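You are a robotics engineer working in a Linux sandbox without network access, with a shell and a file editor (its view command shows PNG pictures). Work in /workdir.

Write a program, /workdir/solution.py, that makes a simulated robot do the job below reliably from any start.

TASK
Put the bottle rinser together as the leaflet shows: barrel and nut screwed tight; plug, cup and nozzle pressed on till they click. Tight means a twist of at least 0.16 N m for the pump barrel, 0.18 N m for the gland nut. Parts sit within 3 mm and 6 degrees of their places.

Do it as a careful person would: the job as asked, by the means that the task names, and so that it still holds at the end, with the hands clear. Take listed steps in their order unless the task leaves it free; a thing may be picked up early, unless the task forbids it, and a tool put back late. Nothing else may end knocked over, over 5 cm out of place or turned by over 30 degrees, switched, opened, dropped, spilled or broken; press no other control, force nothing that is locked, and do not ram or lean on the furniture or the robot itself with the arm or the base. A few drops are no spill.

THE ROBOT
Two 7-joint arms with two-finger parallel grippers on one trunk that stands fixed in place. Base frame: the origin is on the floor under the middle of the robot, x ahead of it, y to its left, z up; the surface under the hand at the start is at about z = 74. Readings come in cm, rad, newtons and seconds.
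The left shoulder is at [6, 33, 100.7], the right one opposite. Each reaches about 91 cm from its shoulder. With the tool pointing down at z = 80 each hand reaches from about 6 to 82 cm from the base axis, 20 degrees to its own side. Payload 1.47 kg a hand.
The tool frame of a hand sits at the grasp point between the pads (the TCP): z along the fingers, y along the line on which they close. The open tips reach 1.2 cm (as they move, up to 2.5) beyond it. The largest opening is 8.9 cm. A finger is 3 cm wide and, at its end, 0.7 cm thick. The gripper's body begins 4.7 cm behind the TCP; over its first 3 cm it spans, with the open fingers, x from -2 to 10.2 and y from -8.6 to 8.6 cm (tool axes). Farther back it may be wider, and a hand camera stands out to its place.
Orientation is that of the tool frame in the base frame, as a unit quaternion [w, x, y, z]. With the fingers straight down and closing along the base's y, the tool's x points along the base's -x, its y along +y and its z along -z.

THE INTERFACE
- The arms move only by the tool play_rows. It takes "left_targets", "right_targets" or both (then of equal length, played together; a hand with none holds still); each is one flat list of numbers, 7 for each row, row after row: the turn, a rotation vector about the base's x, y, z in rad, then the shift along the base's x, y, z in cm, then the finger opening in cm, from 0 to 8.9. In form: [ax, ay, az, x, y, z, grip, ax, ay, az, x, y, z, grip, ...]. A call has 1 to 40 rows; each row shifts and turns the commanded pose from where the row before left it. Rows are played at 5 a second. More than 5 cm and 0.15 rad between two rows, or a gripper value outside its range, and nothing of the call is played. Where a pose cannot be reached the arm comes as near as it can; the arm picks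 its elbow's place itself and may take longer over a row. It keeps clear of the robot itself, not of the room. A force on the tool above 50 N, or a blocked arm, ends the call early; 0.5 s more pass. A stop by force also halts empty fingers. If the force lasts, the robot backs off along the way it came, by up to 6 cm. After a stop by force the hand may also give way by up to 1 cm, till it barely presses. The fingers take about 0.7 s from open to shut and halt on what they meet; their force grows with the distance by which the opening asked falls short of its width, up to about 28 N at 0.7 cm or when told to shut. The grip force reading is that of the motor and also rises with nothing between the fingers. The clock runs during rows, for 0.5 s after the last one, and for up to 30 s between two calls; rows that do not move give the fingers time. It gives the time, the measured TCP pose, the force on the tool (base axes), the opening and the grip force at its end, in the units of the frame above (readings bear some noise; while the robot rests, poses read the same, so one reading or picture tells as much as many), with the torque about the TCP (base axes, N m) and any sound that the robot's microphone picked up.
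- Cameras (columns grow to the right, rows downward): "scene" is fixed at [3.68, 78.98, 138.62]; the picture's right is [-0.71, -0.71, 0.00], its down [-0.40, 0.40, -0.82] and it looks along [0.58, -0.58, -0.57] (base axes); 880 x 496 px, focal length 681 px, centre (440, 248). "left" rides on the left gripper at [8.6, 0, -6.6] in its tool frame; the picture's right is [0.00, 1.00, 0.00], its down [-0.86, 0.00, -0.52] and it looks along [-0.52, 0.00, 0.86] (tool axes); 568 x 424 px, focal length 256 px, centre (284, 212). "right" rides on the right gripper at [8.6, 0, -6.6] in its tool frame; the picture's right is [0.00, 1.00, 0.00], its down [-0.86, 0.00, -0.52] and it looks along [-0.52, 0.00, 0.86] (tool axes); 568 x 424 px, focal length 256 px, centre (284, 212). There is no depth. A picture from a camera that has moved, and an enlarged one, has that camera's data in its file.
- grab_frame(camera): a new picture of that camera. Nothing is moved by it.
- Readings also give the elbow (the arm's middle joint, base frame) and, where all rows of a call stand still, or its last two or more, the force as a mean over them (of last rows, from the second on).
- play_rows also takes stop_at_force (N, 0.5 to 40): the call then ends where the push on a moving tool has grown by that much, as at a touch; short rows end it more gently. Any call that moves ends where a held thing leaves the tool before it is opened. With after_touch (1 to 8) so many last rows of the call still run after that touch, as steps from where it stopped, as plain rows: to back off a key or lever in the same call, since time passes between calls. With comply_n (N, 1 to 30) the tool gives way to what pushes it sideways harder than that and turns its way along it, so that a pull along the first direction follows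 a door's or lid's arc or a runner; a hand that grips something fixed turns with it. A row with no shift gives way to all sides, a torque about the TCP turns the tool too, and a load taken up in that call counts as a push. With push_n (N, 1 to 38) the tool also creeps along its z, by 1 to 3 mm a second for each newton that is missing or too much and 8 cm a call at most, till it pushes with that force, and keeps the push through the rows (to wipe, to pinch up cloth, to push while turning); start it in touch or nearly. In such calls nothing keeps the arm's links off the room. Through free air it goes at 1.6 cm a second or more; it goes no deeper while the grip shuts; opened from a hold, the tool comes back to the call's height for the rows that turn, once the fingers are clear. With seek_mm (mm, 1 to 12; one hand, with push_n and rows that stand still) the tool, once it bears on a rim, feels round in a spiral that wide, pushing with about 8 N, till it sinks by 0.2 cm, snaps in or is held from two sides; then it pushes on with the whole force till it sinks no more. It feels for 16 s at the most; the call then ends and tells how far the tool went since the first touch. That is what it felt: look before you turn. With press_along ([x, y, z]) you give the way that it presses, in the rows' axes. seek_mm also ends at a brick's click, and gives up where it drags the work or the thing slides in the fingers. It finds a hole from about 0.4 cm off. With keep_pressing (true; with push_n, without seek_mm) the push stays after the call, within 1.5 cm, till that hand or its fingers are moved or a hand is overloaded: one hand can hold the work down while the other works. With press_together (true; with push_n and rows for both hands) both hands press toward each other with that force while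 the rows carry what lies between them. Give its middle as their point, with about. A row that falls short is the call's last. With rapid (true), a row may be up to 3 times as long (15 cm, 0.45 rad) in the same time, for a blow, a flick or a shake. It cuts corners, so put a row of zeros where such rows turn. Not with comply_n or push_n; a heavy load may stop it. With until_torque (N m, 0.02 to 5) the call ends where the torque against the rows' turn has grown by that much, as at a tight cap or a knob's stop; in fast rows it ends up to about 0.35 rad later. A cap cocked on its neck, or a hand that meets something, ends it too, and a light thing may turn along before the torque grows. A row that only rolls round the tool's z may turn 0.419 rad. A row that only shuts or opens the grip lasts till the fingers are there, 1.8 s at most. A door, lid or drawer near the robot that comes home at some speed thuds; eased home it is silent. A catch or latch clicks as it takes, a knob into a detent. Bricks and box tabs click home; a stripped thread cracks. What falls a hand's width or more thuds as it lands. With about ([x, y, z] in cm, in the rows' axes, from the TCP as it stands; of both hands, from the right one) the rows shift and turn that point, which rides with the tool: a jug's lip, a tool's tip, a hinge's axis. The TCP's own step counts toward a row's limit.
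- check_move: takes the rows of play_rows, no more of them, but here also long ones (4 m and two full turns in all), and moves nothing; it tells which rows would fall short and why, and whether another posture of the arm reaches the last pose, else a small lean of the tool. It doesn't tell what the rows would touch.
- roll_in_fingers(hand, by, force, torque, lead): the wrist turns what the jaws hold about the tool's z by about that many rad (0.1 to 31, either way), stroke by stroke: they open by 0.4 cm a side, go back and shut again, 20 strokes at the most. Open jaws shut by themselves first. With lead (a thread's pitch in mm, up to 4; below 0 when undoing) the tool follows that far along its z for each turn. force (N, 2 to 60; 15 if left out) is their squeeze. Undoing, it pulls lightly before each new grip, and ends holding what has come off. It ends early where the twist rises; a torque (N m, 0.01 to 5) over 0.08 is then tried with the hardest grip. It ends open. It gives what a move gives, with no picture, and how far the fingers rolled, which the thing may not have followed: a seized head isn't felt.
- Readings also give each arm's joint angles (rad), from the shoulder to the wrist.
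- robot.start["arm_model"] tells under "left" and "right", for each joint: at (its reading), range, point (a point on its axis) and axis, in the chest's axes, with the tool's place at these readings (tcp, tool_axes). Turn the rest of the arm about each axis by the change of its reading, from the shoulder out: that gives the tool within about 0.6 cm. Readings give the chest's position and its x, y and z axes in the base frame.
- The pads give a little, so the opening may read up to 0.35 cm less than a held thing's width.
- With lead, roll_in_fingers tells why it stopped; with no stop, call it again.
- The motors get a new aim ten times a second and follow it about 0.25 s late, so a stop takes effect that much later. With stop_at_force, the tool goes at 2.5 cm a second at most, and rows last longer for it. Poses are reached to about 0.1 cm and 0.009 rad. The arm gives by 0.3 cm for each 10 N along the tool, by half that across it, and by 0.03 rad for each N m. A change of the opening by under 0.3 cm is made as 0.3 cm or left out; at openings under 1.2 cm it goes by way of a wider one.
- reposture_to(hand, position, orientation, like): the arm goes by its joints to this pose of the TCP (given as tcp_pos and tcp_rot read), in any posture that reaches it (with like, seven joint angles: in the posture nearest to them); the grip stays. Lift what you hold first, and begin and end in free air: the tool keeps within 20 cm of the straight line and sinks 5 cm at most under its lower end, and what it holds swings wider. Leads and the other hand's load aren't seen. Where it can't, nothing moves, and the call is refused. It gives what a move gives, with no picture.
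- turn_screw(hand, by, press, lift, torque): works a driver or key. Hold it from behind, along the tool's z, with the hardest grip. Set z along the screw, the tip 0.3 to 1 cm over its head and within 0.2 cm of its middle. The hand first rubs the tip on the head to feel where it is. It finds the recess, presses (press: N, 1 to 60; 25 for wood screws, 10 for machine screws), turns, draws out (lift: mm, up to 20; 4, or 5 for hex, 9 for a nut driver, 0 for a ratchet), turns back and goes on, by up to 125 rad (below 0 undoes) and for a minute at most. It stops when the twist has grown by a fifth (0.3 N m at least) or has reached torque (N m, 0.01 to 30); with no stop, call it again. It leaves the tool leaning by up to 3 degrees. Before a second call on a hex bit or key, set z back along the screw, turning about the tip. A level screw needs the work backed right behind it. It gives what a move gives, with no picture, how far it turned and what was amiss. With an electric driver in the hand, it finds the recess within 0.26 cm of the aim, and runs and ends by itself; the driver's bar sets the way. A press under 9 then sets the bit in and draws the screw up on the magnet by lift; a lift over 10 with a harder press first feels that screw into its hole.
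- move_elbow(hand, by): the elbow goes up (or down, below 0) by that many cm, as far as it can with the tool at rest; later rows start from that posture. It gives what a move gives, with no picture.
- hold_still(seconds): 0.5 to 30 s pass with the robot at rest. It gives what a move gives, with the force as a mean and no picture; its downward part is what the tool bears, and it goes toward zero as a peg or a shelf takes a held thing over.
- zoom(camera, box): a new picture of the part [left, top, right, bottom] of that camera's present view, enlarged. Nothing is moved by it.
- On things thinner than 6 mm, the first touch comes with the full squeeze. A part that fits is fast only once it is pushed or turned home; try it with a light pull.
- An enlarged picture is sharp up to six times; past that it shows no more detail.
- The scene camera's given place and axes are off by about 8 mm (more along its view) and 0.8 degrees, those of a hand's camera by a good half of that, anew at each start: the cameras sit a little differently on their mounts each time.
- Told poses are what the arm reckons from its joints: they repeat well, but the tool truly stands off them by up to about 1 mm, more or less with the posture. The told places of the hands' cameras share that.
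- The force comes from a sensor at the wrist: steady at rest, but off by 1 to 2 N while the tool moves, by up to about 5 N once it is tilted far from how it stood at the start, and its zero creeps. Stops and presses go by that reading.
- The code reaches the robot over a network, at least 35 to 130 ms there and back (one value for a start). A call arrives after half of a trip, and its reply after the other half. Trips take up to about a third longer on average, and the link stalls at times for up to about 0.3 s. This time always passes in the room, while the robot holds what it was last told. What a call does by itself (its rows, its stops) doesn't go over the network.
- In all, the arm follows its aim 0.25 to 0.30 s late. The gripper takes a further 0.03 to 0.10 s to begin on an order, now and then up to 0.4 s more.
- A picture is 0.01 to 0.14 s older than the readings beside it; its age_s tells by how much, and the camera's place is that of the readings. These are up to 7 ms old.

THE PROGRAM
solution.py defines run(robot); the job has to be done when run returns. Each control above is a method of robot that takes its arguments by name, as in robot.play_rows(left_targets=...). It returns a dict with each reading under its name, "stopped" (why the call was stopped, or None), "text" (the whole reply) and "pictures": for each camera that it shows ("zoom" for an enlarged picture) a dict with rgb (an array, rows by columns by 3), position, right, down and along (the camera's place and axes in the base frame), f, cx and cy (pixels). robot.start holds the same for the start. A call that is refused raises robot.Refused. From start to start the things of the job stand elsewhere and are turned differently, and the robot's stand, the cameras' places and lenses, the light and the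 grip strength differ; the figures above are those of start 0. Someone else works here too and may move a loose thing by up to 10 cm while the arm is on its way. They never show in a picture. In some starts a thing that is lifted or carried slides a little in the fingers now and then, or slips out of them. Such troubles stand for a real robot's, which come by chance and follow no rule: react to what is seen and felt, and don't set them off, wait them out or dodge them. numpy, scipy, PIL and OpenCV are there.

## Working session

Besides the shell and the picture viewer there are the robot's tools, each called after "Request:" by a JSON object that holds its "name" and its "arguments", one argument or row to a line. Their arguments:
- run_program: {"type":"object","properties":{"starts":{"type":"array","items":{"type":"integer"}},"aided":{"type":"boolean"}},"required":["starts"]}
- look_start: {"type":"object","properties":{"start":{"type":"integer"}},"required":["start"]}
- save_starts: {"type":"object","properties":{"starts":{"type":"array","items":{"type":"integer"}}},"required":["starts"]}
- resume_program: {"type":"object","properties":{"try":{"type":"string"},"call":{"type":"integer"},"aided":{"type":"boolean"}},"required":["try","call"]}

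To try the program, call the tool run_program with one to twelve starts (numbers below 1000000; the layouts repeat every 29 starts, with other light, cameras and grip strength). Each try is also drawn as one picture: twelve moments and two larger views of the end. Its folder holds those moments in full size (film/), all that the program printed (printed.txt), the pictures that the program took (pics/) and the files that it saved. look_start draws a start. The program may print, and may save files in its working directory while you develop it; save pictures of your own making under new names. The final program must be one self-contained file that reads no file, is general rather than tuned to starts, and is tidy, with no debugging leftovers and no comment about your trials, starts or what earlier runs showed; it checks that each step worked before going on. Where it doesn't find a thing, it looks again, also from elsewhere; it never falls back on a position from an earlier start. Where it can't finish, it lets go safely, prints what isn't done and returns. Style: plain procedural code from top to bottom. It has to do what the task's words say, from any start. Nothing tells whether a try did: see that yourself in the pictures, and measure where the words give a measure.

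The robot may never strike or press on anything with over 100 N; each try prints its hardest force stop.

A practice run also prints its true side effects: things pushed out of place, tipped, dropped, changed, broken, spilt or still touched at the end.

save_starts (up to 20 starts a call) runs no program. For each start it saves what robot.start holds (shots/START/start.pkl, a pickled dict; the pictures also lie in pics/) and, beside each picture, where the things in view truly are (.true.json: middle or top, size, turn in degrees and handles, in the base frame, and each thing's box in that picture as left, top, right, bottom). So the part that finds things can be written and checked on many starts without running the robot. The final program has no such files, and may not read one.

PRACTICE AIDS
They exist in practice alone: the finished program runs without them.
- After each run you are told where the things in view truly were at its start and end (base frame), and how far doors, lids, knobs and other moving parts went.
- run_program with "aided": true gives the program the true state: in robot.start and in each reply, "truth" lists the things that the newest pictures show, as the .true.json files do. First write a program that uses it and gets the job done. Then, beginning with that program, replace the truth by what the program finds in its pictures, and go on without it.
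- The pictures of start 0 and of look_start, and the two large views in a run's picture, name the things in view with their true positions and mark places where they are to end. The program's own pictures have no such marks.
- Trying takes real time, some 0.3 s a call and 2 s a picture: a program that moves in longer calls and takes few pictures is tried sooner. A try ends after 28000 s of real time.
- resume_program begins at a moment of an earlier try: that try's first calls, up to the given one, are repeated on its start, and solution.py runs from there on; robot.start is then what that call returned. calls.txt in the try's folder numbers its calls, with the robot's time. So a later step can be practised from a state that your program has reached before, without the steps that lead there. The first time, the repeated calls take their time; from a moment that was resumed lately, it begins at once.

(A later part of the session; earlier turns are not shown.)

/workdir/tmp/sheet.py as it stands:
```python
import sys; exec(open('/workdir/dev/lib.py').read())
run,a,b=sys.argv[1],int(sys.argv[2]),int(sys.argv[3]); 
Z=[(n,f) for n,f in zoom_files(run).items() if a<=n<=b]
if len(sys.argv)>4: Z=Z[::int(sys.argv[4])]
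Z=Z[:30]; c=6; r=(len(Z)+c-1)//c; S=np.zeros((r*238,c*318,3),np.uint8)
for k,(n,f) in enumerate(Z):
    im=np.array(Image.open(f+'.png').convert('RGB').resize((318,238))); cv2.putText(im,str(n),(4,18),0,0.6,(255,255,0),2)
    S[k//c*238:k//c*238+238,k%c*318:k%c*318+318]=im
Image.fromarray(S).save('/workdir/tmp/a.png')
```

```bash
cd /workdir && sed -n 400,560p src/h_job.py; sed -n 226,266p src/h_job.py; cat dev/lib.py | head -80; cat dev/trace.py; cat mk.sh; cat tmp/s1.py
```

```text
    raise Trouble(f"the {name} won't tighten")


# ---------------------------------------------------------------- the job

def begin(robot):
    start = robot.start
    rig.robot, rig.reading = robot, dict(start)
    rig.chest = frame(start["chest position"], np.array(start["chest axes"]).T)
    rig.arms = {hand: {key: np.array(value, float) for key, value in start["arm_model"][hand].items()}
                for hand in HANDS}
    rig.mount, rig.focal, rig.picture_size, rig.aim, rig.aim_weight = {}, {}, {}, {}, {}
    for hand in HANDS:
        picture = start["pictures"][hand]
        camera = camera_pose(picture)
        rig.mount[hand] = inverse(frame(start[hand + "_tcp_pos"], camera[:3, :3] @ CAMERA_AXES.T)) @ camera
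        rig.focal[hand], rig.picture_size[hand] = picture["f"], np.array(picture["rgb"].shape[1::-1])
        reset_aim(hand)
    rig.grip, rig.held, rig.working = dict.fromkeys(HANDS, OPEN), dict.fromkeys(HANDS), None
    rig.loose, rig.fitted, rig.clicked, rig.clicks, rig.surveys = {}, {}, set(), 0, 0
    rig.ground = np.full(MAP_SHAPE, TABLE, np.float32)
    rig.chance = np.random.default_rng(0)


def get_ready():
    """Looks over the table, calibrates both hand cameras on the bowl and finds everything."""
    for hand in HANDS:
        reposture(hand, parking_pose(hand), posture_for(hand, parking_pose(hand)))
    views = survey()
    find_furniture(views)
    rig.loose["bowl"] = find_bowl(views)
    for hand in ("right", "left"):
        rig.loose["bowl"] = calibrate(hand, rig.loose["bowl"], 4)
        remount(hand, rig.mount[hand], views)
    find_furniture(views)
    find_parts(views)


def find_drain(views):
    places = [shifted(rig.bowl, 5.39 * heading(angle) + 0.8 * UP) for angle in np.arange(0, 6.28, 0.09)]
    others = [("bowl", rig.bowl)]
    scores = [sum(agreement("drain", fit("drain", place, [view], (0.15,), SETTLED), view, others)
                  for view in views[:2]) for place in places]
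    drain = fit("drain", places[np.argmax(scores)], views, (0.2, 0.1, 0.05), SETTLED, others=others)
    if max(agreement("drain", drain, view, others) for view in views) < 0.35:
        raise Trouble("the drain is not seen in the bowl")
    rig.drain = (drain - rig.bowl)[:3, 3] * [1, 1, 0]


def set_up_bowl(name):
    """Brings the bowl to a free place where both hands can work all round it."""
    if name not in rig.fitted:
        hand = fetch(name)
        spots = np.array([(x, y, TABLE) for x in (35, 36, 37, 38) for y in range(-8, 11)])
        room = room_round(spots, name) - 0.1 * np.abs(spots - [37, 1, TABLE]).sum(axis=1)
        put_down(hand, upright_over(rig.held[hand][1], spots[room.argmax()], rig.aim[hand]))
        rig.bowl, rig.fitted[name] = frame([*rig.loose.pop(name)[:2, 3], TABLE]), np.zeros(3)
    for hand in (rig.working, *(other for other in HANDS if other != rig.working)):
        rig.bowl = frame([*calibrate(hand, rig.bowl, 6)[:2, 3], TABLE])
    hand, tools = two_looks(name, rig.bowl, 24)
    views = []
    for tool in tools:
        look_from(hand, tool)
        views.append(see_bowl(hand))
    find_drain(views)


STEPS = (("bowl", set_up_bowl), ("strainer", lay_in), ("plug", press_on), ("seal", lay_in_seal),
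         ("barrel", screw_on), ("ball", drop_in), ("spring", drop_in), ("plunger", lay_in),
         ("bush", lay_in), ("nut", screw_on), ("grid", lay_in), ("cup", press_on), ("nozzle", press_on))


def note_fall(hand):
    """Notes where a part that has left the fingers is to be looked for: in its seat, or below them."""
    name, pose = rig.held[hand][0], held_pose(hand)
    rig.held[hand] = None
    if name != "bowl" and np.linalg.norm((pose[:3, 3] - over_seat(name, 0))[:2]) < 2.5:
        count_as_fitted(name)
    else:
        rig.loose[name] = shifted(pose, UP * (floor_under(pose[:3, 3]) - lowest_of(name, pose)))


def free_hands():
    """After a mishap: puts down what is still held, lets go and lifts the hand clear."""
    hand = rig.working
    if hand is None:
        return
    rest(hand, 1)
    reset_aim(hand)
    if rig.held[hand] and opening_of(hand) > rig.grip[hand] + 0.2:
        name, held = rig.held[hand]
        now = np.arctan2(rig.aim[hand][2, 0], -rig.aim[hand][2, 2])
        for place in chain(*(places_for(name, hand, held, lean) for lean in (pitch_of(held), now))):
            try:
                put_down(hand, place)
            except (Trouble, rig.robot.Refused):
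                reset_aim(hand)
            break
    if rig.held[hand]:
        note_fall(hand)
    if rig.grip[hand] < opening_of(hand) - 0.15:
        set_grip(hand, opening_of(hand) + 1)
    for _ in range(2):
        move(hand, shifted(rig.aim[hand], UP * max(TABLE + 12 - rig.aim[hand][2, 3], 0)), 2)


def persist(step, *arguments):
    """Tries a step again after each mishap; tells whether it was done in the end."""
    for mishaps in range(10):
        rig.mishaps = mishaps
        try:
            step(*arguments)
            return True
        except (Trouble, rig.robot.Refused) as trouble:
            print(trouble)
            free_hands()
            if isinstance(trouble, Lost):
                break
    return False


def run(robot):
    begin(robot)
    left = list(STEPS)
    if persist(get_ready):
        while left and persist(left[0][1], left[0][0]):
            del left[0]
    if rig.working:
        persist(park, rig.working)
    print("Not fitted: " + ", ".join(name for name, _ in left) if left else "The rinser is together.")
    unfit(name, "the seal is not round the boss")


def look_down_barrel():
    hand = rig.working or "right"
    away = rig.bowl[:3, 3] - shoulder_of(hand)
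    tool = pointing_down((0, 0, 0), np.arctan2(away[1], away[0]) + np.pi / 2 * SIDE[hand])
    look_from(hand, shifted(tool, fitted_pose("barrel")[:3, 3] + 21 * UP - (tool @ rig.mount[hand])[:3, 3]))
    return zoom_on(hand, over_seat("barrel", 8), 1.8)


def drop_in(name):
    """The ball and the spring vanish in the barrel, so they are looked for down its bore."""
    if name not in rig.fitted:
        leave(put_on(name))
    view = look_down_barrel()
    if not shows_in_bore(view, name):
        unfit(name, f"the {name} is not in the barrel")


def shows_in_bore(view, name):
    """The ball shows as a grey disc on the red boss, the spring as a bright ring high up."""
    picture, signs = log_colours(view, 1.5), []

    def colours(radii, height):
        points = fitted_pose("barrel")[:3, 3] + off + np.array(radii)[:, None, None] * CIRCLE
        points[..., 2] = TABLE + height
        return sample(picture, project(view, points))

    for off in np.r_[[0 * UP], 0.1 * CIRCLE[::4], 0.2 * CIRCLE[::2]]:
        if name == "ball":
            redness = [np.median(colours(radii, 3.4) @ [1, -1, 0]) for radii in ((0.3, 0.5), (0.8, 0.9))]
            signs.append((redness[1] - redness[0]) / 0.25)
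        else:
            light = colours(np.arange(0.85, 1.2, 0.015), 7.55)[..., 1]
            darkest = np.maximum(np.minimum.accumulate(light), np.minimum.accumulate(light[::-1])[::-1])
            signs.append(np.median((light - darkest).max(axis=0)) / 0.6)
    return max(signs) > 1


# ---------------------------------------------------------------- pressing and screwing
import sys,glob,json,pickle
for f in sorted(x[9:] for x in glob.glob('/workdir/src/*.py'))+['dev/tools.py']: exec(compile(open('/workdir/'+f).read(),f,'exec'))
NAMES={'rinser bowl':'bowl','strainer ring':'strainer','seal ring':'seal','valve ball':'ball','spring':'spring','plunger':'plunger','guide bush':'bush','drip grid':'grid','drain plug':'plug','pump barrel':'barrel','gland nut':'nut','bottle cup':'cup','spray nozzle':'nozzle'}
STARTS=(0,1,2,3,5,6,7,8,9,10,11,12,13,15)
def dataset(s,calibrated=True):
    d=pickle.load(open(f'/workdir/data/sv/{s}.pkl','rb'))
    D=SimpleNamespace(s=s,wide=[SimpleNamespace(**v) for v in d['views']],close={n:[SimpleNamespace(**v) for v in vs] for n,vs in d['close'].items()},truth={NAMES.get(k,k):t for k,t in d['truth'].items()},mount=d['mount'],start=d['start'],pictures=d['pictures'])
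    if calibrated:
        D.mount=pickle.load(open(f'/workdir/data/sv/m{s}.pkl','rb'))
        for v in D.wide+sum(D.close.values(),[]): v.camera=v.tool@D.mount[v.hand]
    D.upright={n:frame([*t['centre'][:2],t['foot_top_z'][0]]) for n,t in D.truth.items() if n in SECTIONS and t['tilt']==0}
    return D
import gzip
rig.mishaps=0
def restore(run,step):
    vars(rig).update(pickle.load(gzip.open(f'/workdir/runs/{run}/ck_{step}.pkl')))
def views_in(path): return [SimpleNamespace(**v) for v in pickle.load(open(path,'rb'))]
import re,os,functools
from PIL import Image
@functools.cache
def zoom_files(run):
    calls=[int(l.split()[0]) for l in open(f'/workdir/runs/{run}/calls.txt') if l.split()[-1]=='zoom']
    return dict(zip(calls,sorted((f[:-4] for f in glob.glob(f'/workdir/runs/{run}/pics/*_zoom.png')),key=lambda f:int(f.split('/')[-1][:-5]))))
def pic_at(run,n):
    p=zoom_files(run)[n]; d=json.load(open(p+'.json')); d['rgb']=np.array(Image.open(p+'.png').convert('RGB')); return d
@functools.cache
def mounts_of(run):
    off={}; mount=None
    for f in glob.glob(f'/workdir/runs/{run}/ck_*.pkl'):
        d=pickle.load(gzip.open(f)); step=f.split('ck_')[1][:-4]; h=d['working']
        n=int(re.findall(r'#(\d+)\] == \w+ '+step,open(f'/workdir/runs/{run}/log.txt').read())[-1])
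        if step!='bowl': mount=d['mount']
        if n in zoom_files(run) and h:
            c=camera_pose(pic_at(run,n)); off[h]=inverse(frame(d['reading'][h+'_tcp_pos'],c[:3,:3]@CAMERA_AXES.T))@c
    return off,mount
def view_at(run,n,hand,opening=8.9):
    off,mount=mounts_of(run); p=pic_at(run,n); tool=camera_pose(p)@inverse(off[hand])
    return SimpleNamespace(hand=hand,rgb=p['rgb'],f=p['f'],blurred={},tool=tool,centre=np.array([p['cx'],p['cy']])-0.5,camera=tool@mount[hand],opening=opening)
def zooms_before(run,n,k=2):
    return [m for m in range(n-12,n+1) if m in zoom_files(run)][-k:]
def P(T): return f'{T[:3,3].round(2)} t{np.degrees(tilt_of(T)):.1f}'
def first_survey(run):
    calls=sorted(zoom_files(run))[:20]; V=[]
    for k in range(5):
        t=[view_at(run,n,'left' if k<3 else 'right') for n in calls[4*k:4*k+4]]
        t[0].rgb=np.vstack([np.hstack([x.rgb for x in t[j:j+2]]) for j in (0,2)]); V.append(t[0])
    return V

# ======================== development tracer
import traceback as _tb
cv2.setNumThreads(1)
_N={'rinser bowl':'bowl','strainer ring':'strainer','seal ring':'seal','valve ball':'ball','guide bush':'bush','drip grid':'grid','drain plug':'plug','pump barrel':'barrel','gland nut':'nut','bottle cup':'cup','spray nozzle':'nozzle'}
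TR={}; _SH=[]; _LAST=[]; _AG=[]
def _f(x,n=2): return '['+' '.join(f'{v:.{n}f}' for v in np.ravel(x))+']'
def _P(T): return 'None' if T is None else f'{_f(T[:3,3])} t{np.degrees(tilt_of(T)):.1f}'
def _err(n,T): return f' err{_f(middle_of(n,T)-TR[n]["centre"])} tt{TR[n]["tilt"]}' if n in TR and T is not None else ''
def shot(v,items,label):
    im=overlay(v,items); im=cv2.resize(im,(378,282),interpolation=cv2.INTER_AREA); cv2.putText(im,f'{rig.ncall} {label}',(4,16),0,0.5,(255,255,0),1,cv2.LINE_AA)
    _os.makedirs('dbg',exist_ok=True); _Im.fromarray(im).save(f'dbg/{rig.ncall:04d}_{len(_SH)%10}_{label.replace(" ","_")}.jpg',quality=85); _SH.append(0)
def _wrap(name):
    def deco(w):
        f=globals()[name]; globals()[name]=lambda *a,**k:w(f,*a,**k)
    return deco
@_wrap('call')
def _(f,control,**a):
    rig.ncall=getattr(rig,'ncall',0)+1; r=f(control,**a)
    if isinstance(r.get('truth'),list):
        for t in r['truth']: TR[_N.get(t['name'],t['name'])]=t
    h=a.get('hand') or ('left' if 'left_targets' in a else 'right' if 'right_targets' in a else None)
    ex=[l for l in r['text'].split('\n') if l.startswith(('heard','stopped')) or 'short' in l]
    if h and getattr(rig,'_v',0): log('      .',control,h,_f(r[h+'_tcp_pos']),r[h+'_finger_gap'],r[h+'_finger_force'],_f(r[h+'_contact_force'],1),TR.get('seal',{}).get('centre'))
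    if h and (ex or control=='reposture_to'): log('      ',control,h,{k:v for k,v in a.items() if k in('push_n','stop_at_force','until_torque')},_f(r[h+'_tcp_pos']),' | '.join(ex).replace('; the commanded pose is now the measured one','').replace('the force on the tool changed by as much as was asked','touch')[:200])
    return r
@_wrap('zoom_on')
def _(f,*a): v=f(*a); _LAST.append(v); del _LAST[:-6]; return v
@_wrap('agreement')
def _(f,*a): s=f(*a); _AG.append((s,a)); del _AG[:-60]; return s
@_wrap('travel')
def _(f,hand,goal,*a):
    f(hand,goal,*a); j=posture_for(hand,goal); d=joints_of(hand)-j; e=difference(tool_pose(hand),goal)
    if abs(d[[4,6]]).max()>0.7 or np.linalg.norm(e[3:])>0.4 or np.linalg.norm(e[:3])>0.03: log('      posture',hand,_f(joints_of(hand),1),'planned',_f(j,1),'off',_f(e))
@_wrap('calibrate')
def _(f,hand,bowl,count):
    m=rig.mount[hand]
    try: b=f(hand,bowl,count)
    finally: log('  calib',hand,_f(difference(rig.mount[hand],m)*np.repeat([57.3,1],3)),'agree',_f([s for s,_ in _AG[-count:]]))
    log('    bowl',_P(b)+_err('bowl',b)); return b
@_wrap('find_parts')
def _(f,views):
    t=_tm.process_time(); f(views); log(f'  parts {_tm.process_time()-t:.0f}s',' '.join(f'{n}{_f(middle_of(n,p)[:2],0)}'+(f'!{np.linalg.norm(middle_of(n,p)-TR[n]["centre"]):.1f}' if n in TR and np.linalg.norm(middle_of(n,p)-TR[n]["centre"])>1 else '') for n,p in rig.loose.items()),'missing',[n for n in COLOURS if n not in rig.loose and n not in rig.fitted])
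    _pk.dump([{**vars(v),'blurred':{}} for v in views],open(f'survey{rig.surveys}.pkl','wb')) if rig.surveys>1 else None
_LOC=[]
@_wrap('locate')
def _(f,n,vs): r=f(n,vs); _LOC[:]=[r,vs]; return r
@_wrap('look_closely')
def _(f,n,g):
    vs=f(n,g); p=rig.loose[n] if vs else None
    log('  look',n,_P(p)+_err(n,p),'scores',_f([s for s,_ in _LOC[0][:3]]))
    for v in _LOC[1]: shot(v,[(n,p)] if vs else [],'look '+n)
    if not vs: _pk.dump([{**vars(v),'blurred':{}} for v in _LOC[1]],open(f'miss{rig.ncall}.pkl','wb'))
    return vs
@_wrap('take')
def _(f,n,hand,held,tool,views):
    log('  take',n,hand,f'pitch {pitch_of(held):.2f} lean {np.degrees(np.arccos(-tool[2,2].clip(-1,1))):.0f} roll {np.degrees(tool[2,1]):.0f} clear {clearance(tool,openings_for(n)[0],obstacles(n)):.2f}',_f(held[:3,3])); f(n,hand,held,tool,views)
@_wrap('lift_out')
def _(f,n,p): log('  lift out',n,_P(p)); f(n,p)
@_wrap('is_held')
def _(f,hand):
    n,h0=rig.held[hand]; _AG.clear()
    try: return f(hand)
    finally:
        h=rig.held[hand][1]
        if _AG: s,a=max(_AG,key=lambda x:x[0]); shot(a[2],[(n,a[1])],'held '+n)
        log('    held',n,'gap',opening_of(hand),rig.reading[hand+'_finger_force'],'moved',_f(middle_of(n,h)-middle_of(n,h0)),f'{np.degrees(pitch_of(h)-pitch_of(h0)):.1f}deg agree',_f([s for s,_ in _AG]))
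@_wrap('put_down')
def _(f,hand,place): n=rig.held[hand][0]; f(hand,place); log('  put down',n,_P(rig.loose[n]),f'low {lowest_of(n,rig.loose[n]):.2f}')
@_wrap('hover')
def _(f,hand,n):
    b=rig.bowl; _AG.clear(); f(hand,n); log('    hover',n,'bowl moved',_f((rig.bowl-b)[:2,3]),f'{_AG[-1][0]:.2f}' if _AG else '')
@_wrap('see_guide')
def _(f,hand,n):
    _AG.clear(); m=f(hand,n); rig._mid=m
    if _AG: s,a=max(_AG,key=lambda x:x[0]); shot(a[2],[(a[0],a[1],a[3])],'guide '+n); log('    guide',n,_f((m-over_seat(n,0))[:2]),_f([s for s,_ in _AG]))
    return m
@_wrap('enter')
def _(f,h,n,aside): r=f(h,n,aside); log('  enter',n,aside,r,_P(shifted(held_pose(h),-rig._mid)),'F',_f(rig.reading[h+'_mean force'],1)); return r
@_wrap('shift_seal')
def _(f,p):
    log('  shift seal',_P(p)); rig._v=True
    try: f(p)
    finally: rig._v=False
    log('  shifted seal',_P(rig.loose['seal']))
@_wrap('note_fall')
def _(f,h): n=rig.held[h][0]; p=held_pose(h); f(h); log('  fell',n,_P(p),'fitted' if n in rig.fitted else 'loose')
@_wrap('align')
def _(f,hand,goal,point,*a):
    c=rig.ncall; f(hand,goal,point,*a); e=np.linalg.norm((carry(tool_pose(hand),point)-carry(goal,point))[:2])
    if rig.ncall-c>10 or e>0.06: log('      align',(rig.ncall-c)//2,f'{e:.3f}')
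@_wrap('inspect')
def _(f,n,g):
    p=f(n,g); ag=_AG[-2*len(g):]; k=int(np.argmax([ag[2*i][0]+ag[2*i+1][0] for i in range(len(g))]))
    for s,a in ag[2*k:2*k+2]: shot(a[2],[(n,a[1],a[3])],'check '+n)
    log('  inspect',n,_P(p and None if False else (None if p is None else shifted(p,-(rig.drain if n=='plug' else 0*UP)))),_f([s for s,_ in ag[2*k:2*k+2]]),'true',_f(np.array(TR[n]['centre'])-TR['bowl']['centre']+[0,0,3-height_of(n)/2],1) if n in TR and 'bowl' in TR else ''); return p
@_wrap('see_screwed')
def _(f,hand,n):
    try: f(hand,n)
    finally:
        s,a=max(_AG[-3:],key=lambda x:x[0]); log('    screwed',n,_f(rig.fitted.get(n,0)),f't{np.degrees(tilt_of(a[1])):.1f} {s:.2f}',_f(rig.bowl[:2,3])); shot(a[2],[(a[0],a[1],a[3])],'screw '+n)
_TW=[]; _TZ=[]
@_wrap('twist_on')
def _(f,*a): t=f(*a); _TW.append(t); _TZ.append(tool_pose(a[0])[2,3]); return t
@_wrap('tighten')
def _(f,*a): _TW.clear(); _TZ.clear(); t=f(*a); log('  tighten',f'{t:.2f}',_f(np.array(_TW)-_TW[0]),'z',_f(np.array(_TZ)-_TZ[0],1)); return t
@_wrap('press')
def _(f,h,n): z=tool_pose(h)[2,3]; r=f(h,n); log('  press',r,f'{tool_pose(h)[2,3]-z:.2f}'); return r
@_wrap('shows_in_bore')
def _(f,v,n): r=f(v,n); shot(v,[],'bore '+n); _pk.dump(({**vars(v),'blurred':{}},rig.bowl),open(f'bore_{n}_{rig.ncall}.pkl','wb')); log('  bore',n,r); return r
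@_wrap('find_drain')
def _(f,views): f(views); log('  drain',_f(rig.drain),f'{np.linalg.norm(rig.drain):.2f}',_f([s for s,_ in _AG[-2:]]))
def print(*a): log('!!',*a); __builtins__['print'](*a) if isinstance(__builtins__,dict) else __builtins__.print(*a)
_SKIP=('robot','reading','ncall')
@_wrap('persist')
def _(f,step,*a):
    log('==',step.__name__,*a,f'cpu {_tm.process_time():.0f}')
    if a and step is not park: _pk.dump({k:(v.astype(np.float16) if k=='ground' and False else v) for k,v in vars(rig).items() if k not in('robot',) and k!='reading'}|{'reading':{k:v for k,v in rig.reading.items() if k!='pictures'}},__import__('gzip').open(f'ck_{a[0]}.pkl','wb',1))
    return f(step,*a)
_run=run
def run(robot):
    global STEPS
    try:
        if globals().get('RESUME'):
            d,n=RESUME; vars(rig).update(_pk.load(__import__('gzip').open(f'/workdir/runs/{d}/ck_{n}.pkl'))); rig.robot=robot
            steps=list(STEPS)[[s for s,_ in STEPS].index(n):]
            for s,fn in steps:
                if not persist(fn,s) or s==globals().get('UNTIL'): break
        else:
            if globals().get('UNTIL'): STEPS=STEPS[:[s for s,_ in STEPS].index(UNTIL)+1]
            _run(robot)
    except Exception: log('CRASH',_tb.format_exc()); raise
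    log('END',f'cpu {_tm.process_time():.0f}')
@_wrap('has_caught')
def _(f,h,n): _AG.clear(); r=f(h,n); log('  caught',n,r,_f([s for s,_ in _AG]),_f([a[1][2,3] for _,a in _AG])); return r
#!/bin/sh
cd /workdir
cat src/[a-h]_*.py "$@" > solution.py
python3 -m py_compile solution.py
exec(open('/workdir/dev/lib.py').read())
restore('047_start25','seal'); rig.working='left'
rng=np.random.default_rng(1)
def settle(xy):
    best=None
    pts=surface_of('seal',0.12); pts=pts[pts[:,2]<0.01]
    for tilt in np.radians(np.arange(0,40,1.5)):
        for az in (np.arange(0,6.28,0.13) if tilt else [0]):
            R=tipped(heading(az)*np.sin(tilt)+UP*np.cos(tilt)); q=pts@R.T+[*xy,0]
            z=(floor_under(q)-q[:,2]).max()
            if best is None or z+0.25*R[2,2]<best[0]-1e-4: best=(z+0.25*R[2,2],frame([*xy,z],R))
    return best[1]
class Done(Exception): pass
def travel(*a): raise Done
B=rig.boards['grid board']; res=[]
for k in range(60):
    kind=k%3
    loc=[(rng.uniform(-14,14),-11+rng.uniform(-1.5,.3)),(-14.5+rng.uniform(-1,1),-11+rng.uniform(-1,1)),(-10.85+rng.uniform(-2,2),-5+rng.uniform(-2,2))][kind]
    pose=settle(carry(B,[*loc,0])[:2]); pose=shifted(pose,rng.normal(0,0.04,3)); rig.loose['seal']=pose
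    w=next(iter(grasps_of('seal',pose,fitting_holds('seal'))),None) is not None
    try: shift_seal(pose)
    except Done: s=True
    except Trouble: s=False
    res.append((kind,w,s))
    if not w or not s: print(kind,P(pose),w,s,flush=True)
print(np.mean([[w,s,w or s] for _,w,s in res],axis=0))
```

```bash
cd /workdir && python3 tmp/sheet.py 056_start100 380 480; cat dev/tools.py | head -120; ls shots | tr '\n' ' '
```

```text
# ======================== development helpers
import pickle as _pk, time as _tm, os as _os, re as _re
from PIL import Image as _Im
np.set_printoptions(precision=3,suppress=True,linewidth=200)
_LOG=[]
def log(*a):
    t=rig.reading.get('time',0) if hasattr(rig,'reading') else 0
    with open('log.txt','a') as f: f.write(' '.join(map(str,(f'[{t:.0f}s #{getattr(rig,"ncall",0)}]',*a)))+'\n')
def overlay(view,items,name=None):
    im=view.rgb.copy()
    for it in items:
        P,_=edges_in(view,*it)
        for u in project(view,P): cv2.circle(im,(int(u[0]*16),int(u[1]*16)),10,(0,255,255),-1,cv2.LINE_AA,4)
    if name: _Im.fromarray(im).save(name+'.jpg',quality=90)
    return im
def keep(view,name):
    d=dict(vars(view)); d['blurred']={}; _pk.dump(d,open(name+'.pkl','wb'))
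def loadview(f): return SimpleNamespace(**_pk.load(open(f,'rb')))
def brief(r,h):
    ex=[l for l in r['text'].split('\n') if not l.startswith(('chest','left_','right_','time','left joints','right joints'))]
    return f"{h} p{np.array(r[h+'_tcp_pos'])} F{r.get(h+'_mean force',r[h+'_contact_force'])} M{r[h+'_torque']} gap {r[h+'_finger_gap']} {r[h+'_finger_force']} "+' | '.join(ex)
def sheet(ims,path,cols=3,scale=1):
    ims=[cv2.resize(i,(int(568*scale),int(424*scale)),interpolation=cv2.INTER_AREA) for i in ims]
    while len(ims)%cols: ims.append(np.zeros_like(ims[0]))
    _Im.fromarray(np.vstack([np.hstack(ims[j:j+cols]) for j in range(0,len(ims),cols)])).save(path)
0 1 10 11 12 13 14 15 16 17 18 19 2 3 4 5 6 7 8 9 
```

View /workdir/tmp/a.png

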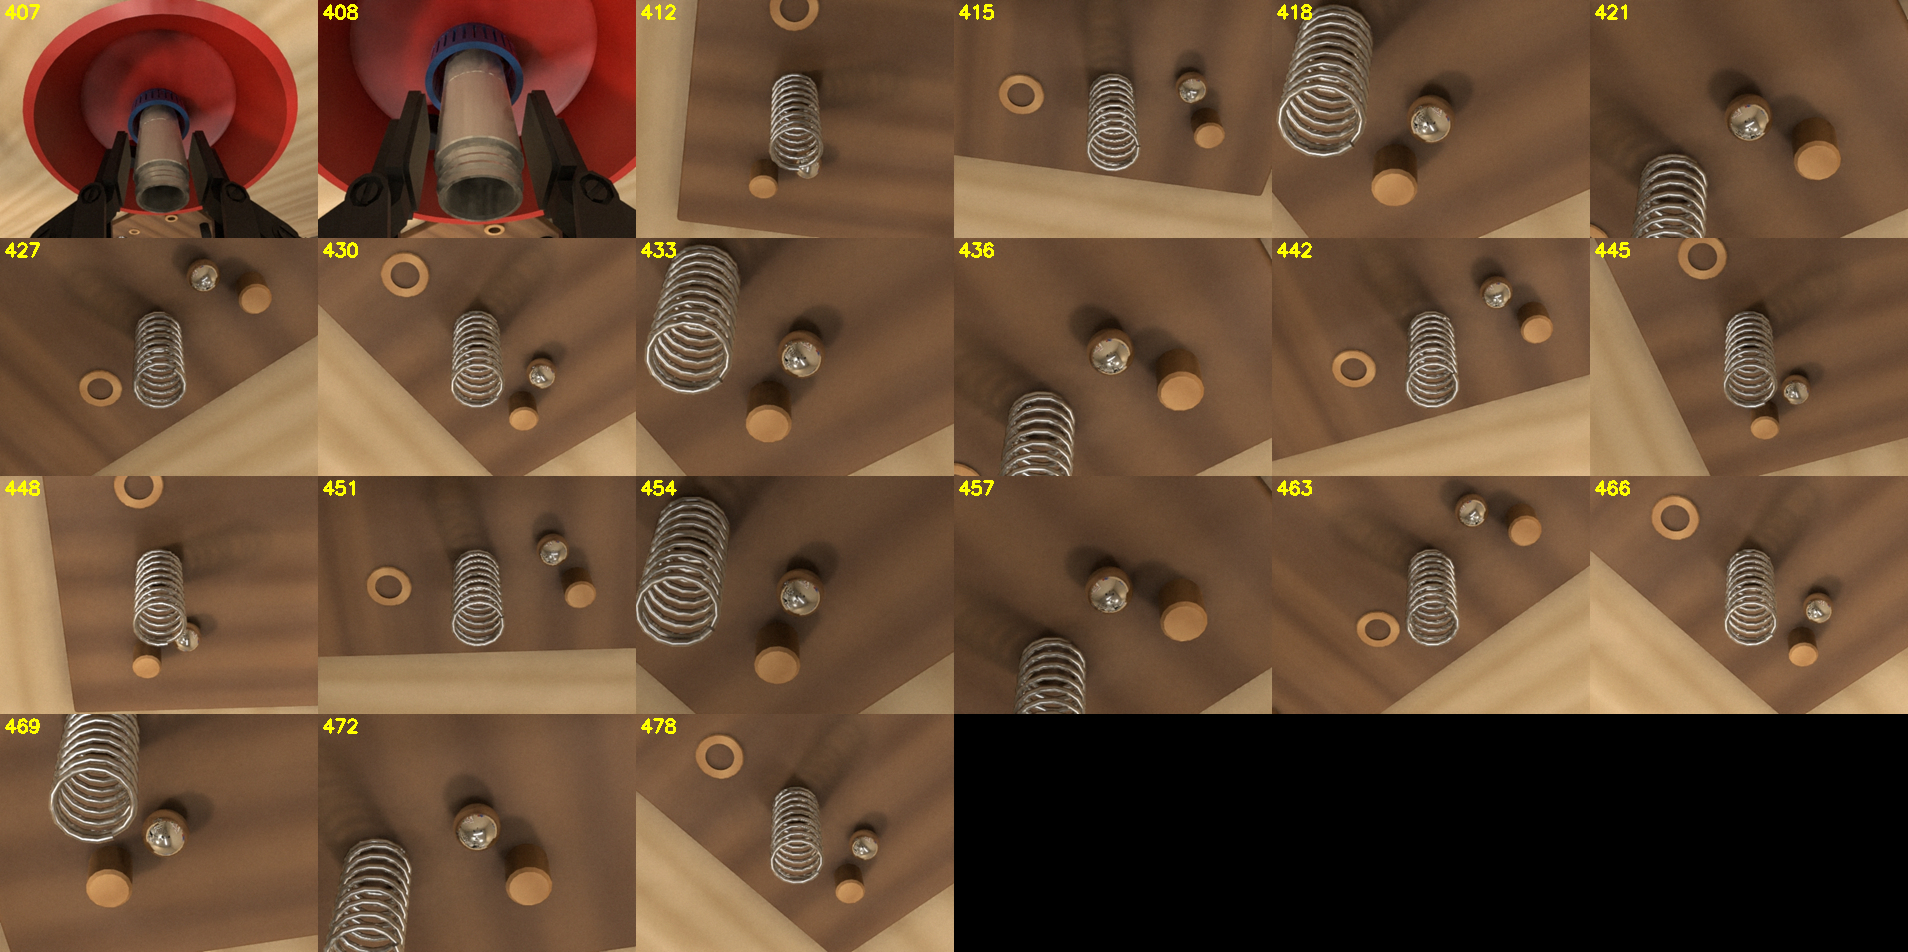

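```bash
cd /workdir && ls -d runs/*start13 runs/*start42 runs/*start71 2>/dev/null; for d in runs/*start13 runs/*start42; do ls $d/ck_ball.pkl 2>/dev/null && grep -A8 "== drop_in ball" $d/log.txt | cut -c1-220; done; cat src/f_look.py
```

```text
runs/030_start13
runs/038_start13
runs/042_start42
runs/038_start13/ck_ball.pkl
[606s #387] == drop_in ball cpu 38
[610s #389]       posture right [1.2 0.5 -1.1 1.9 0.5 1.0 -1.4] planned [0.2 0.2 -0.0 2.0 0.0 1.0 -1.0] off [0.00 0.01 -0.02 -0.08 -0.06 -0.57]
[616s #392]       posture right [1.2 0.7 -1.3 1.8 0.8 1.2 -0.1] planned [0.1 0.3 -0.0 1.9 0.0 1.0 0.4] off [-0.00 -0.00 -0.01 -0.08 -0.17 -0.32]
[617s #394]   look ball [55.20 -26.20 75.00] t0.0 err[-0.20 0.10 0.00] tt0 scores [0.78 0.05 0.03]
[617s #394]   take ball right pitch -0.00 lean 0 roll 0 clear 0.13 [-1.05 0.00 2.70]
[621s #396]       posture right [1.2 0.8 -1.2 2.0 0.9 1.0 -0.2] planned [0.1 0.3 -0.0 2.1 0.0 0.7 0.4] off [0.00 0.00 -0.01 -0.04 -0.18 -0.33]
[630s #403]     held ball gap 1.4 27.8 moved [0.00 0.00 0.00] 0.0deg agree []
[637s #406]       posture right [1.9 0.5 -1.5 2.5 0.9 0.7 -0.5] planned [0.4 0.0 -0.0 2.6 0.0 0.5 0.1] off [-0.00 0.00 -0.00 0.01 0.01 -0.16]
[638s #407]     held ball gap 1.4 28.1 moved [0.00 0.00 0.00] 0.0deg agree []
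runs/042_start42/ck_ball.pkl
[618s #396] == drop_in ball cpu 38
[620s #398]       posture right [1.6 0.1 -0.9 2.2 0.1 0.9 -1.8] planned [0.7 0.1 0.0 2.2 0.0 0.9 -1.7] off [0.00 0.00 -0.01 -0.09 -0.03 -0.59]
[624s #401]       posture right [1.2 0.4 -1.1 2.0 0.4 1.0 -1.6] planned [0.2 0.2 0.0 2.0 0.0 1.0 -1.4] off [-0.00 -0.00 -0.01 -0.09 0.10 -0.41]
[629s #404]       posture right [1.1 0.7 -1.3 1.8 0.7 1.2 -0.4] planned [0.1 0.3 0.0 1.8 0.0 1.0 0.1] off [-0.00 0.00 -0.01 -0.03 -0.01 -0.18]
[630s #406]   look ball [55.20 -26.20 75.00] t0.0 err[-0.20 0.10 0.00] tt0 scores [0.75 0.04 0.03]
[630s #406]   take ball right pitch -0.00 lean 0 roll 0 clear 0.15 [-1.05 0.00 2.70]
[635s #408]       posture right [1.2 0.8 -1.2 2.0 0.9 1.0 -0.2] planned [0.1 0.3 0.0 2.1 0.0 0.7 0.4] off [0.00 -0.00 -0.01 -0.01 -0.01 -0.21]
[644s #415]     held ball gap 1.4 28.2 moved [0.00 0.00 0.00] 0.0deg agree []
[650s #418]       posture right [1.9 0.5 -1.5 2.5 0.9 0.7 -0.5] planned [0.4 0.0 0.0 2.6 0.0 0.5 0.1] off [-0.00 0.00 -0.00 0.01 0.01 -0.13]


# ---------------------------------------------------------------- looking round

def close_up(hand, name, pose, spare=0.8):
    return zoom_on(hand, middle_of(name, pose), 1.1 * size_of(name) + spare)


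def wide_view(hand):
    """The camera's whole view, put together from four enlarged quarters."""
    half = rig.picture_size[hand] / 2
    boxes = [np.r_[half * corner, half * corner + half] for corner in ((0, 0), (1, 0), (0, 1), (1, 1))]
    tiles = [view_of(hand, call("zoom", camera=hand, box=box.tolist())["pictures"]["zoom"])
             for box in boxes]
    tiles[0].rgb = np.vstack([np.hstack([tile.rgb for tile in tiles[k:k + 2]]) for k in (0, 2)])
    return tiles[0]


def survey():
    """Views of the whole table, each time from another line."""
    x, height = ((57, 26), (42, 30), (61, 27))[rig.surveys % 3]
    rig.surveys += 1
    views = []
    for hand, stops in (("left", (44, 22, 0)), ("right", (-2, -24))):
        for y in stops:
            look_from(hand, pointing_down([x, y, TABLE + height], SIDE[hand] * np.pi / 2))
            views.append(wide_view(hand))
    return views


def look_pose(hand, point, yaw, pitches, distance):
    """A pose in free air that points the camera at the point, as (price, tool, joints), or None."""
    for price, pitch in enumerate(pitches):
        tool = pointing_down((0, 0, 0), yaw, pitch)
        camera = tool @ rig.mount[hand]
        tool = shifted(tool, point - distance * camera[:3, 2] - camera[:3, 3])
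        lift = max(rise_needed(carry(tool, hand_points(OPEN)[::5]), 2), TABLE + 15 - tool[2, 3], 0)
        tool = shifted(tool, lift * UP)
        joints = posture_for(hand, tool) if lift < 9 else None
        if joints is not None and joints[5] > 0.2:
            return 0.2 * price + 0.03 * lift + effort(hand, tool) + awkwardness(joints), tool, joints
    return None


def hidden_share(name, pose, eye):
    points = points_of(name, pose)
    return behind_parts(things(name), points[::len(points) // 40 + 1], eye).mean()


def two_looks(name, pose, distance=25):
    """A hand and two poses of it that show the part freely from two sides."""
    pairs, middle = [], middle_of(name, pose)
    for hand in HANDS:
        looks = []
        for yaw in YAWS[::2] + rig.chance.uniform(0, 0.5) if SIDE[hand] * middle[1] > -18 else ():
            if look := look_pose(hand, middle, yaw, (0, 0.25, -0.25, -0.45), distance):
                price, tool, joints = look
                price += 2 * hidden_share(name, pose, (tool @ rig.mount[hand])[:3, 3])
                looks.append((price, yaw, joints[6], tool))
        for first, second in permutations(looks, 2):
            turning = abs(first[2] - joints_of(hand)[6]) + abs(second[2] - first[2]) + abs(second[2])
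            price = first[0] + second[0] + np.cos(first[1] - second[1]) ** 2 + 0.04 * turning
            pairs.append((price, hand, (first[3], second[3])))
    if not pairs:
        raise Trouble(f"no hand can look at the {name}")
    return min(pairs, key=lambda pair: pair[0])[1:]


def look_from(hand, tool):
    if abs(joints_of(hand)[0]) > 2.5:
        if rig.working not in (None, hand):
            park(rig.working)
        park(hand)
    travel(hand, tool, OPEN)
    rest(hand)


def taken_by_other(name, pose, claimed):
    """Whether a sighting is only another part, whose place is known."""
    middle = middle_of(name, pose)
    return any(np.linalg.norm(middle - middle_of(other, place)) < max(1.2, 0.4 * size_of(other))
               for other, place in claimed if other not in (name, "bowl"))


def find_parts(views):
    """Notes where the parts that aren't fitted lie, and other places where they might."""
    wanted = [name for name in COLOURS if name not in rig.fitted and name != "bowl"]
    before, rig.loose = rig.loose, {name: pose for name, pose in rig.loose.items() if name == "bowl"}
    rig.guesses = {name: [] for name in COLOURS}
    for names in ([name for name in wanted if name != "ball"], {"ball"} & set(wanted)):
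        found = [(score * (1.4 if np.linalg.norm((pose - before.get(name, 0))[:2, 3]) < 1.5 else 1),
                  name, pose) for name in names for score, pose in locate(name, views)]
        for score, name, pose in sorted(found, key=lambda sighting: -sighting[0]):
            if name not in rig.loose and not taken_by_other(name, pose, things()):
                rig.loose[name] = pose
            else:
                rig.guesses[name].append(pose)


def find_bowl(views):
    """The bowl's pose from the outline of its colour."""
    sightings = sightings_of("bowl", views)
    if not sightings:
        raise Trouble("the bowl is not in sight")
    return frame([*sightings[0][1][:2], TABLE])


def take_stock():
    """Looks over the whole table, and into the bowl, for the loose parts."""
    views = survey()
    if "bowl" in rig.fitted:
        hand, tools = two_looks("bowl", rig.bowl, 22)
        for tool in tools:
            look_from(hand, tool)
            views.append(see_bowl(hand))
    else:
        rig.loose["bowl"] = fit("bowl", find_bowl(views), views, (0.6, 0.3, 0.12), (1, 1) + (1e-4,) * 4)
    find_parts(views)


def tell_from_nozzle(found, views):
    """The plug looks much like the nozzle; a place is left to the one that fits it better."""
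    rivals = locate("nozzle", views)
    for score, pose in found:
        same = [rival for rival in rivals if taken_by_other("plug", pose, [("nozzle", rival[1])])]
        if score > 0.3 and same and same[0][0] > score:
            rig.loose["nozzle"] = same[0][1]
        elif score > 0.3 and taken_by_other("plug", pose, [t for t in things() if t[0] == "nozzle"]):
            del rig.loose["nozzle"]


def neighbours_of(name, pose):
    """The other loose parts within a finger's length of this place."""
    middle = middle_of(name, pose)
    return [other for other, place in rig.loose.items() if other != name
            and np.linalg.norm(middle_of(other, place) - middle) < 3 + size_of(name) + size_of(other)]


def look_closely(name, guess):
    """Two close views of a place; gives them if they show the part, and notes its pose."""
    enough = 0.5 if name == "spring" else 0.3
    for _ in range(2):
        try:
            hand, tools = two_looks(name, guess)
        except Trouble:
            return None
        views = []
        for tool in tools:
            look_from(hand, tool)
            views.append(close_up(hand, name, guess, 2.2))
        found = locate(name, views)
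        if name == "plug":
            tell_from_nozzle(found, views)
        if name == "barrel":
            pose = fit(name, guess, views, (0.25, 0.12, 0.06), SETTLED if tilt_of(guess) < 0.02 else FREE)
            score = min(agreement(name, pose, view) for view in views)
            found += [(score, pose)] * (score > 0.45)
        found = [(score, pose) for score, pose in found if not taken_by_other(name, pose, things())]
        if not found:
            return None
        for score, pose in found:
            if np.linalg.norm(middle_of(name, pose) - middle_of(name, guess)) < 2.2 and score > enough:
                rig.loose[name] = pose
                return views
        guess = found[0][1]
    return None


def doubt(name):
    """After repeated mishaps: looks whether the part's neighbours, or the part, are elsewhere."""
    noted = rig.loose[name]
    for other in neighbours_of(name, noted):
        if other in rig.loose:
            look_closely(other, rig.loose[other])
    if rig.mishaps > 3 and any(look_closely(name, guess) for guess in rig.guesses[name][:2]):
        rig.guesses[name] = [noted]


def seek(name):
    """Close views of a loose part, wherever it has got to.

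    The spring glitters as the ball does, so its place has to be known before the ball is sought.
    """
    for surveys_left in (3, 2, 1, 0):
        if name == "ball":
            seek("spring")
        guesses = [rig.loose[name]] if name in rig.loose else []
        for guess in guesses + (rig.guesses[name][:2] if surveys_left < 3 else []):
            if views := look_closely(name, guess):
                return views
        if surveys_left:
            take_stock()
    raise Lost(f"the {name} is nowhere to be seen")


def see_bowl(hand):
    """Refits the bowl to a new picture from where the hand is."""
    others = things("bowl") + ([(rig.held[hand][0], held_pose(hand))] if rig.held[hand] else [])
    view = close_up(hand, "bowl", rig.bowl, 0)
    bowl = fit("bowl", rig.bowl, [view], (0.4, 0.2, 0.1, 0.05), UPRIGHT, others=others)
    if agreement("bowl", bowl, view, others) < 0.25:
        wide = zoom_on(hand, rig.bowl[:3, 3], 40)
        bowl = fit("bowl", find_bowl([wide]), [wide], (0.8, 0.4, 0.2, 0.1), UPRIGHT)
        if agreement("bowl", bowl, wide) < 0.25 or np.linalg.norm(bowl - rig.bowl) > 12:
            raise Trouble("the bowl is not where it was")
    rig.bowl = frame([*bowl[:2, 3], TABLE])
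    return view


# ---------------------------------------------------------------- calibrating the hand cameras

def calibration_views(hand, bowl, count):
    middle, looks = middle_of("bowl", bowl), []
    for index, yaw in enumerate(YAWS):
        pitches = ((0, -0.25, -0.45), (-0.25, 0, -0.45), (0.3, 0, -0.25))[index % 3]
        if look := look_pose(hand, middle, yaw, pitches, (24, 31)[index % 2]):
            looks.append(look)
    looks.sort(key=lambda look: look[2][6] * np.sign(-joints_of(hand)[6] or 1))
    if len(looks) < 3:
        raise Trouble(f"the {hand} hand can't look at the bowl")
    views = []
    for index in np.unique(np.linspace(0, len(looks) - 1, count).round().astype(int)):
        look_from(hand, looks[index][1])
        views.append(close_up(hand, "bowl", bowl, 1.5))
    return views


def remount(hand, mount, views):
    rig.mount[hand] = mount
    for view in views:
        view.camera = view.tool @ rig.mount[view.hand]


def calibrate(hand, bowl, count):
    """Finds how the camera truly sits on the hand from views of the bowl; gives the bowl's pose."""
    views, mount = calibration_views(hand, bowl, count), rig.mount[hand]
    slopes, places = [[0, 0, 0, 0, 0, 3], *(0.03 * np.eye(6)[:3])], [3 * TABLE, 0, 0, 0]
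    for view in views:
        for _, middle, _, _ in sightings_of("bowl", [view])[:1]:
            alone = fit("bowl", pose_from("bowl", middle, UP), [view], (0.5, 0.25, 0.1), UPRIGHT)
            slopes += np.c_[-view.camera[:3, :3], np.eye(3)].tolist()
            places += alone[:3, 3].tolist()
    rough = np.linalg.lstsq(np.array(slopes), np.array(places), rcond=None)[0]
    total = np.r_[rough[:3], 0, 0, 0, rough[3:] - [*rough[3:5], TABLE]]
    slack = np.array([0.6, 0.6, 0.6, 0.01, 0.01, 0.01, 1, 1, 0.02])
    for reach in np.repeat([0.5, 0.25, 0.12, 0.06, 0.05], 2):
        remount(hand, mount @ nudge(total[:6]), views)
        bowl = frame([*rough[3:5], TABLE] + total[6:])
        matches = []
        for view in views:
            points, directions = edges_in(view, "bowl", bowl)
            ways, misses, strengths = match_edges(view, points, directions, reach)
            matches.append((np.c_[-motion_slopes(points, ways, view.camera), ways], misses, strengths))
        total += robust_step(*map(np.concatenate, zip(*matches)), reach, slack, total)
    if min(agreement("bowl", bowl, view) for view in views) < 0.35:
        rig.mount[hand] = mount
        raise Trouble(f"the {hand} camera's views of the bowl don't agree")
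    return bowl
```

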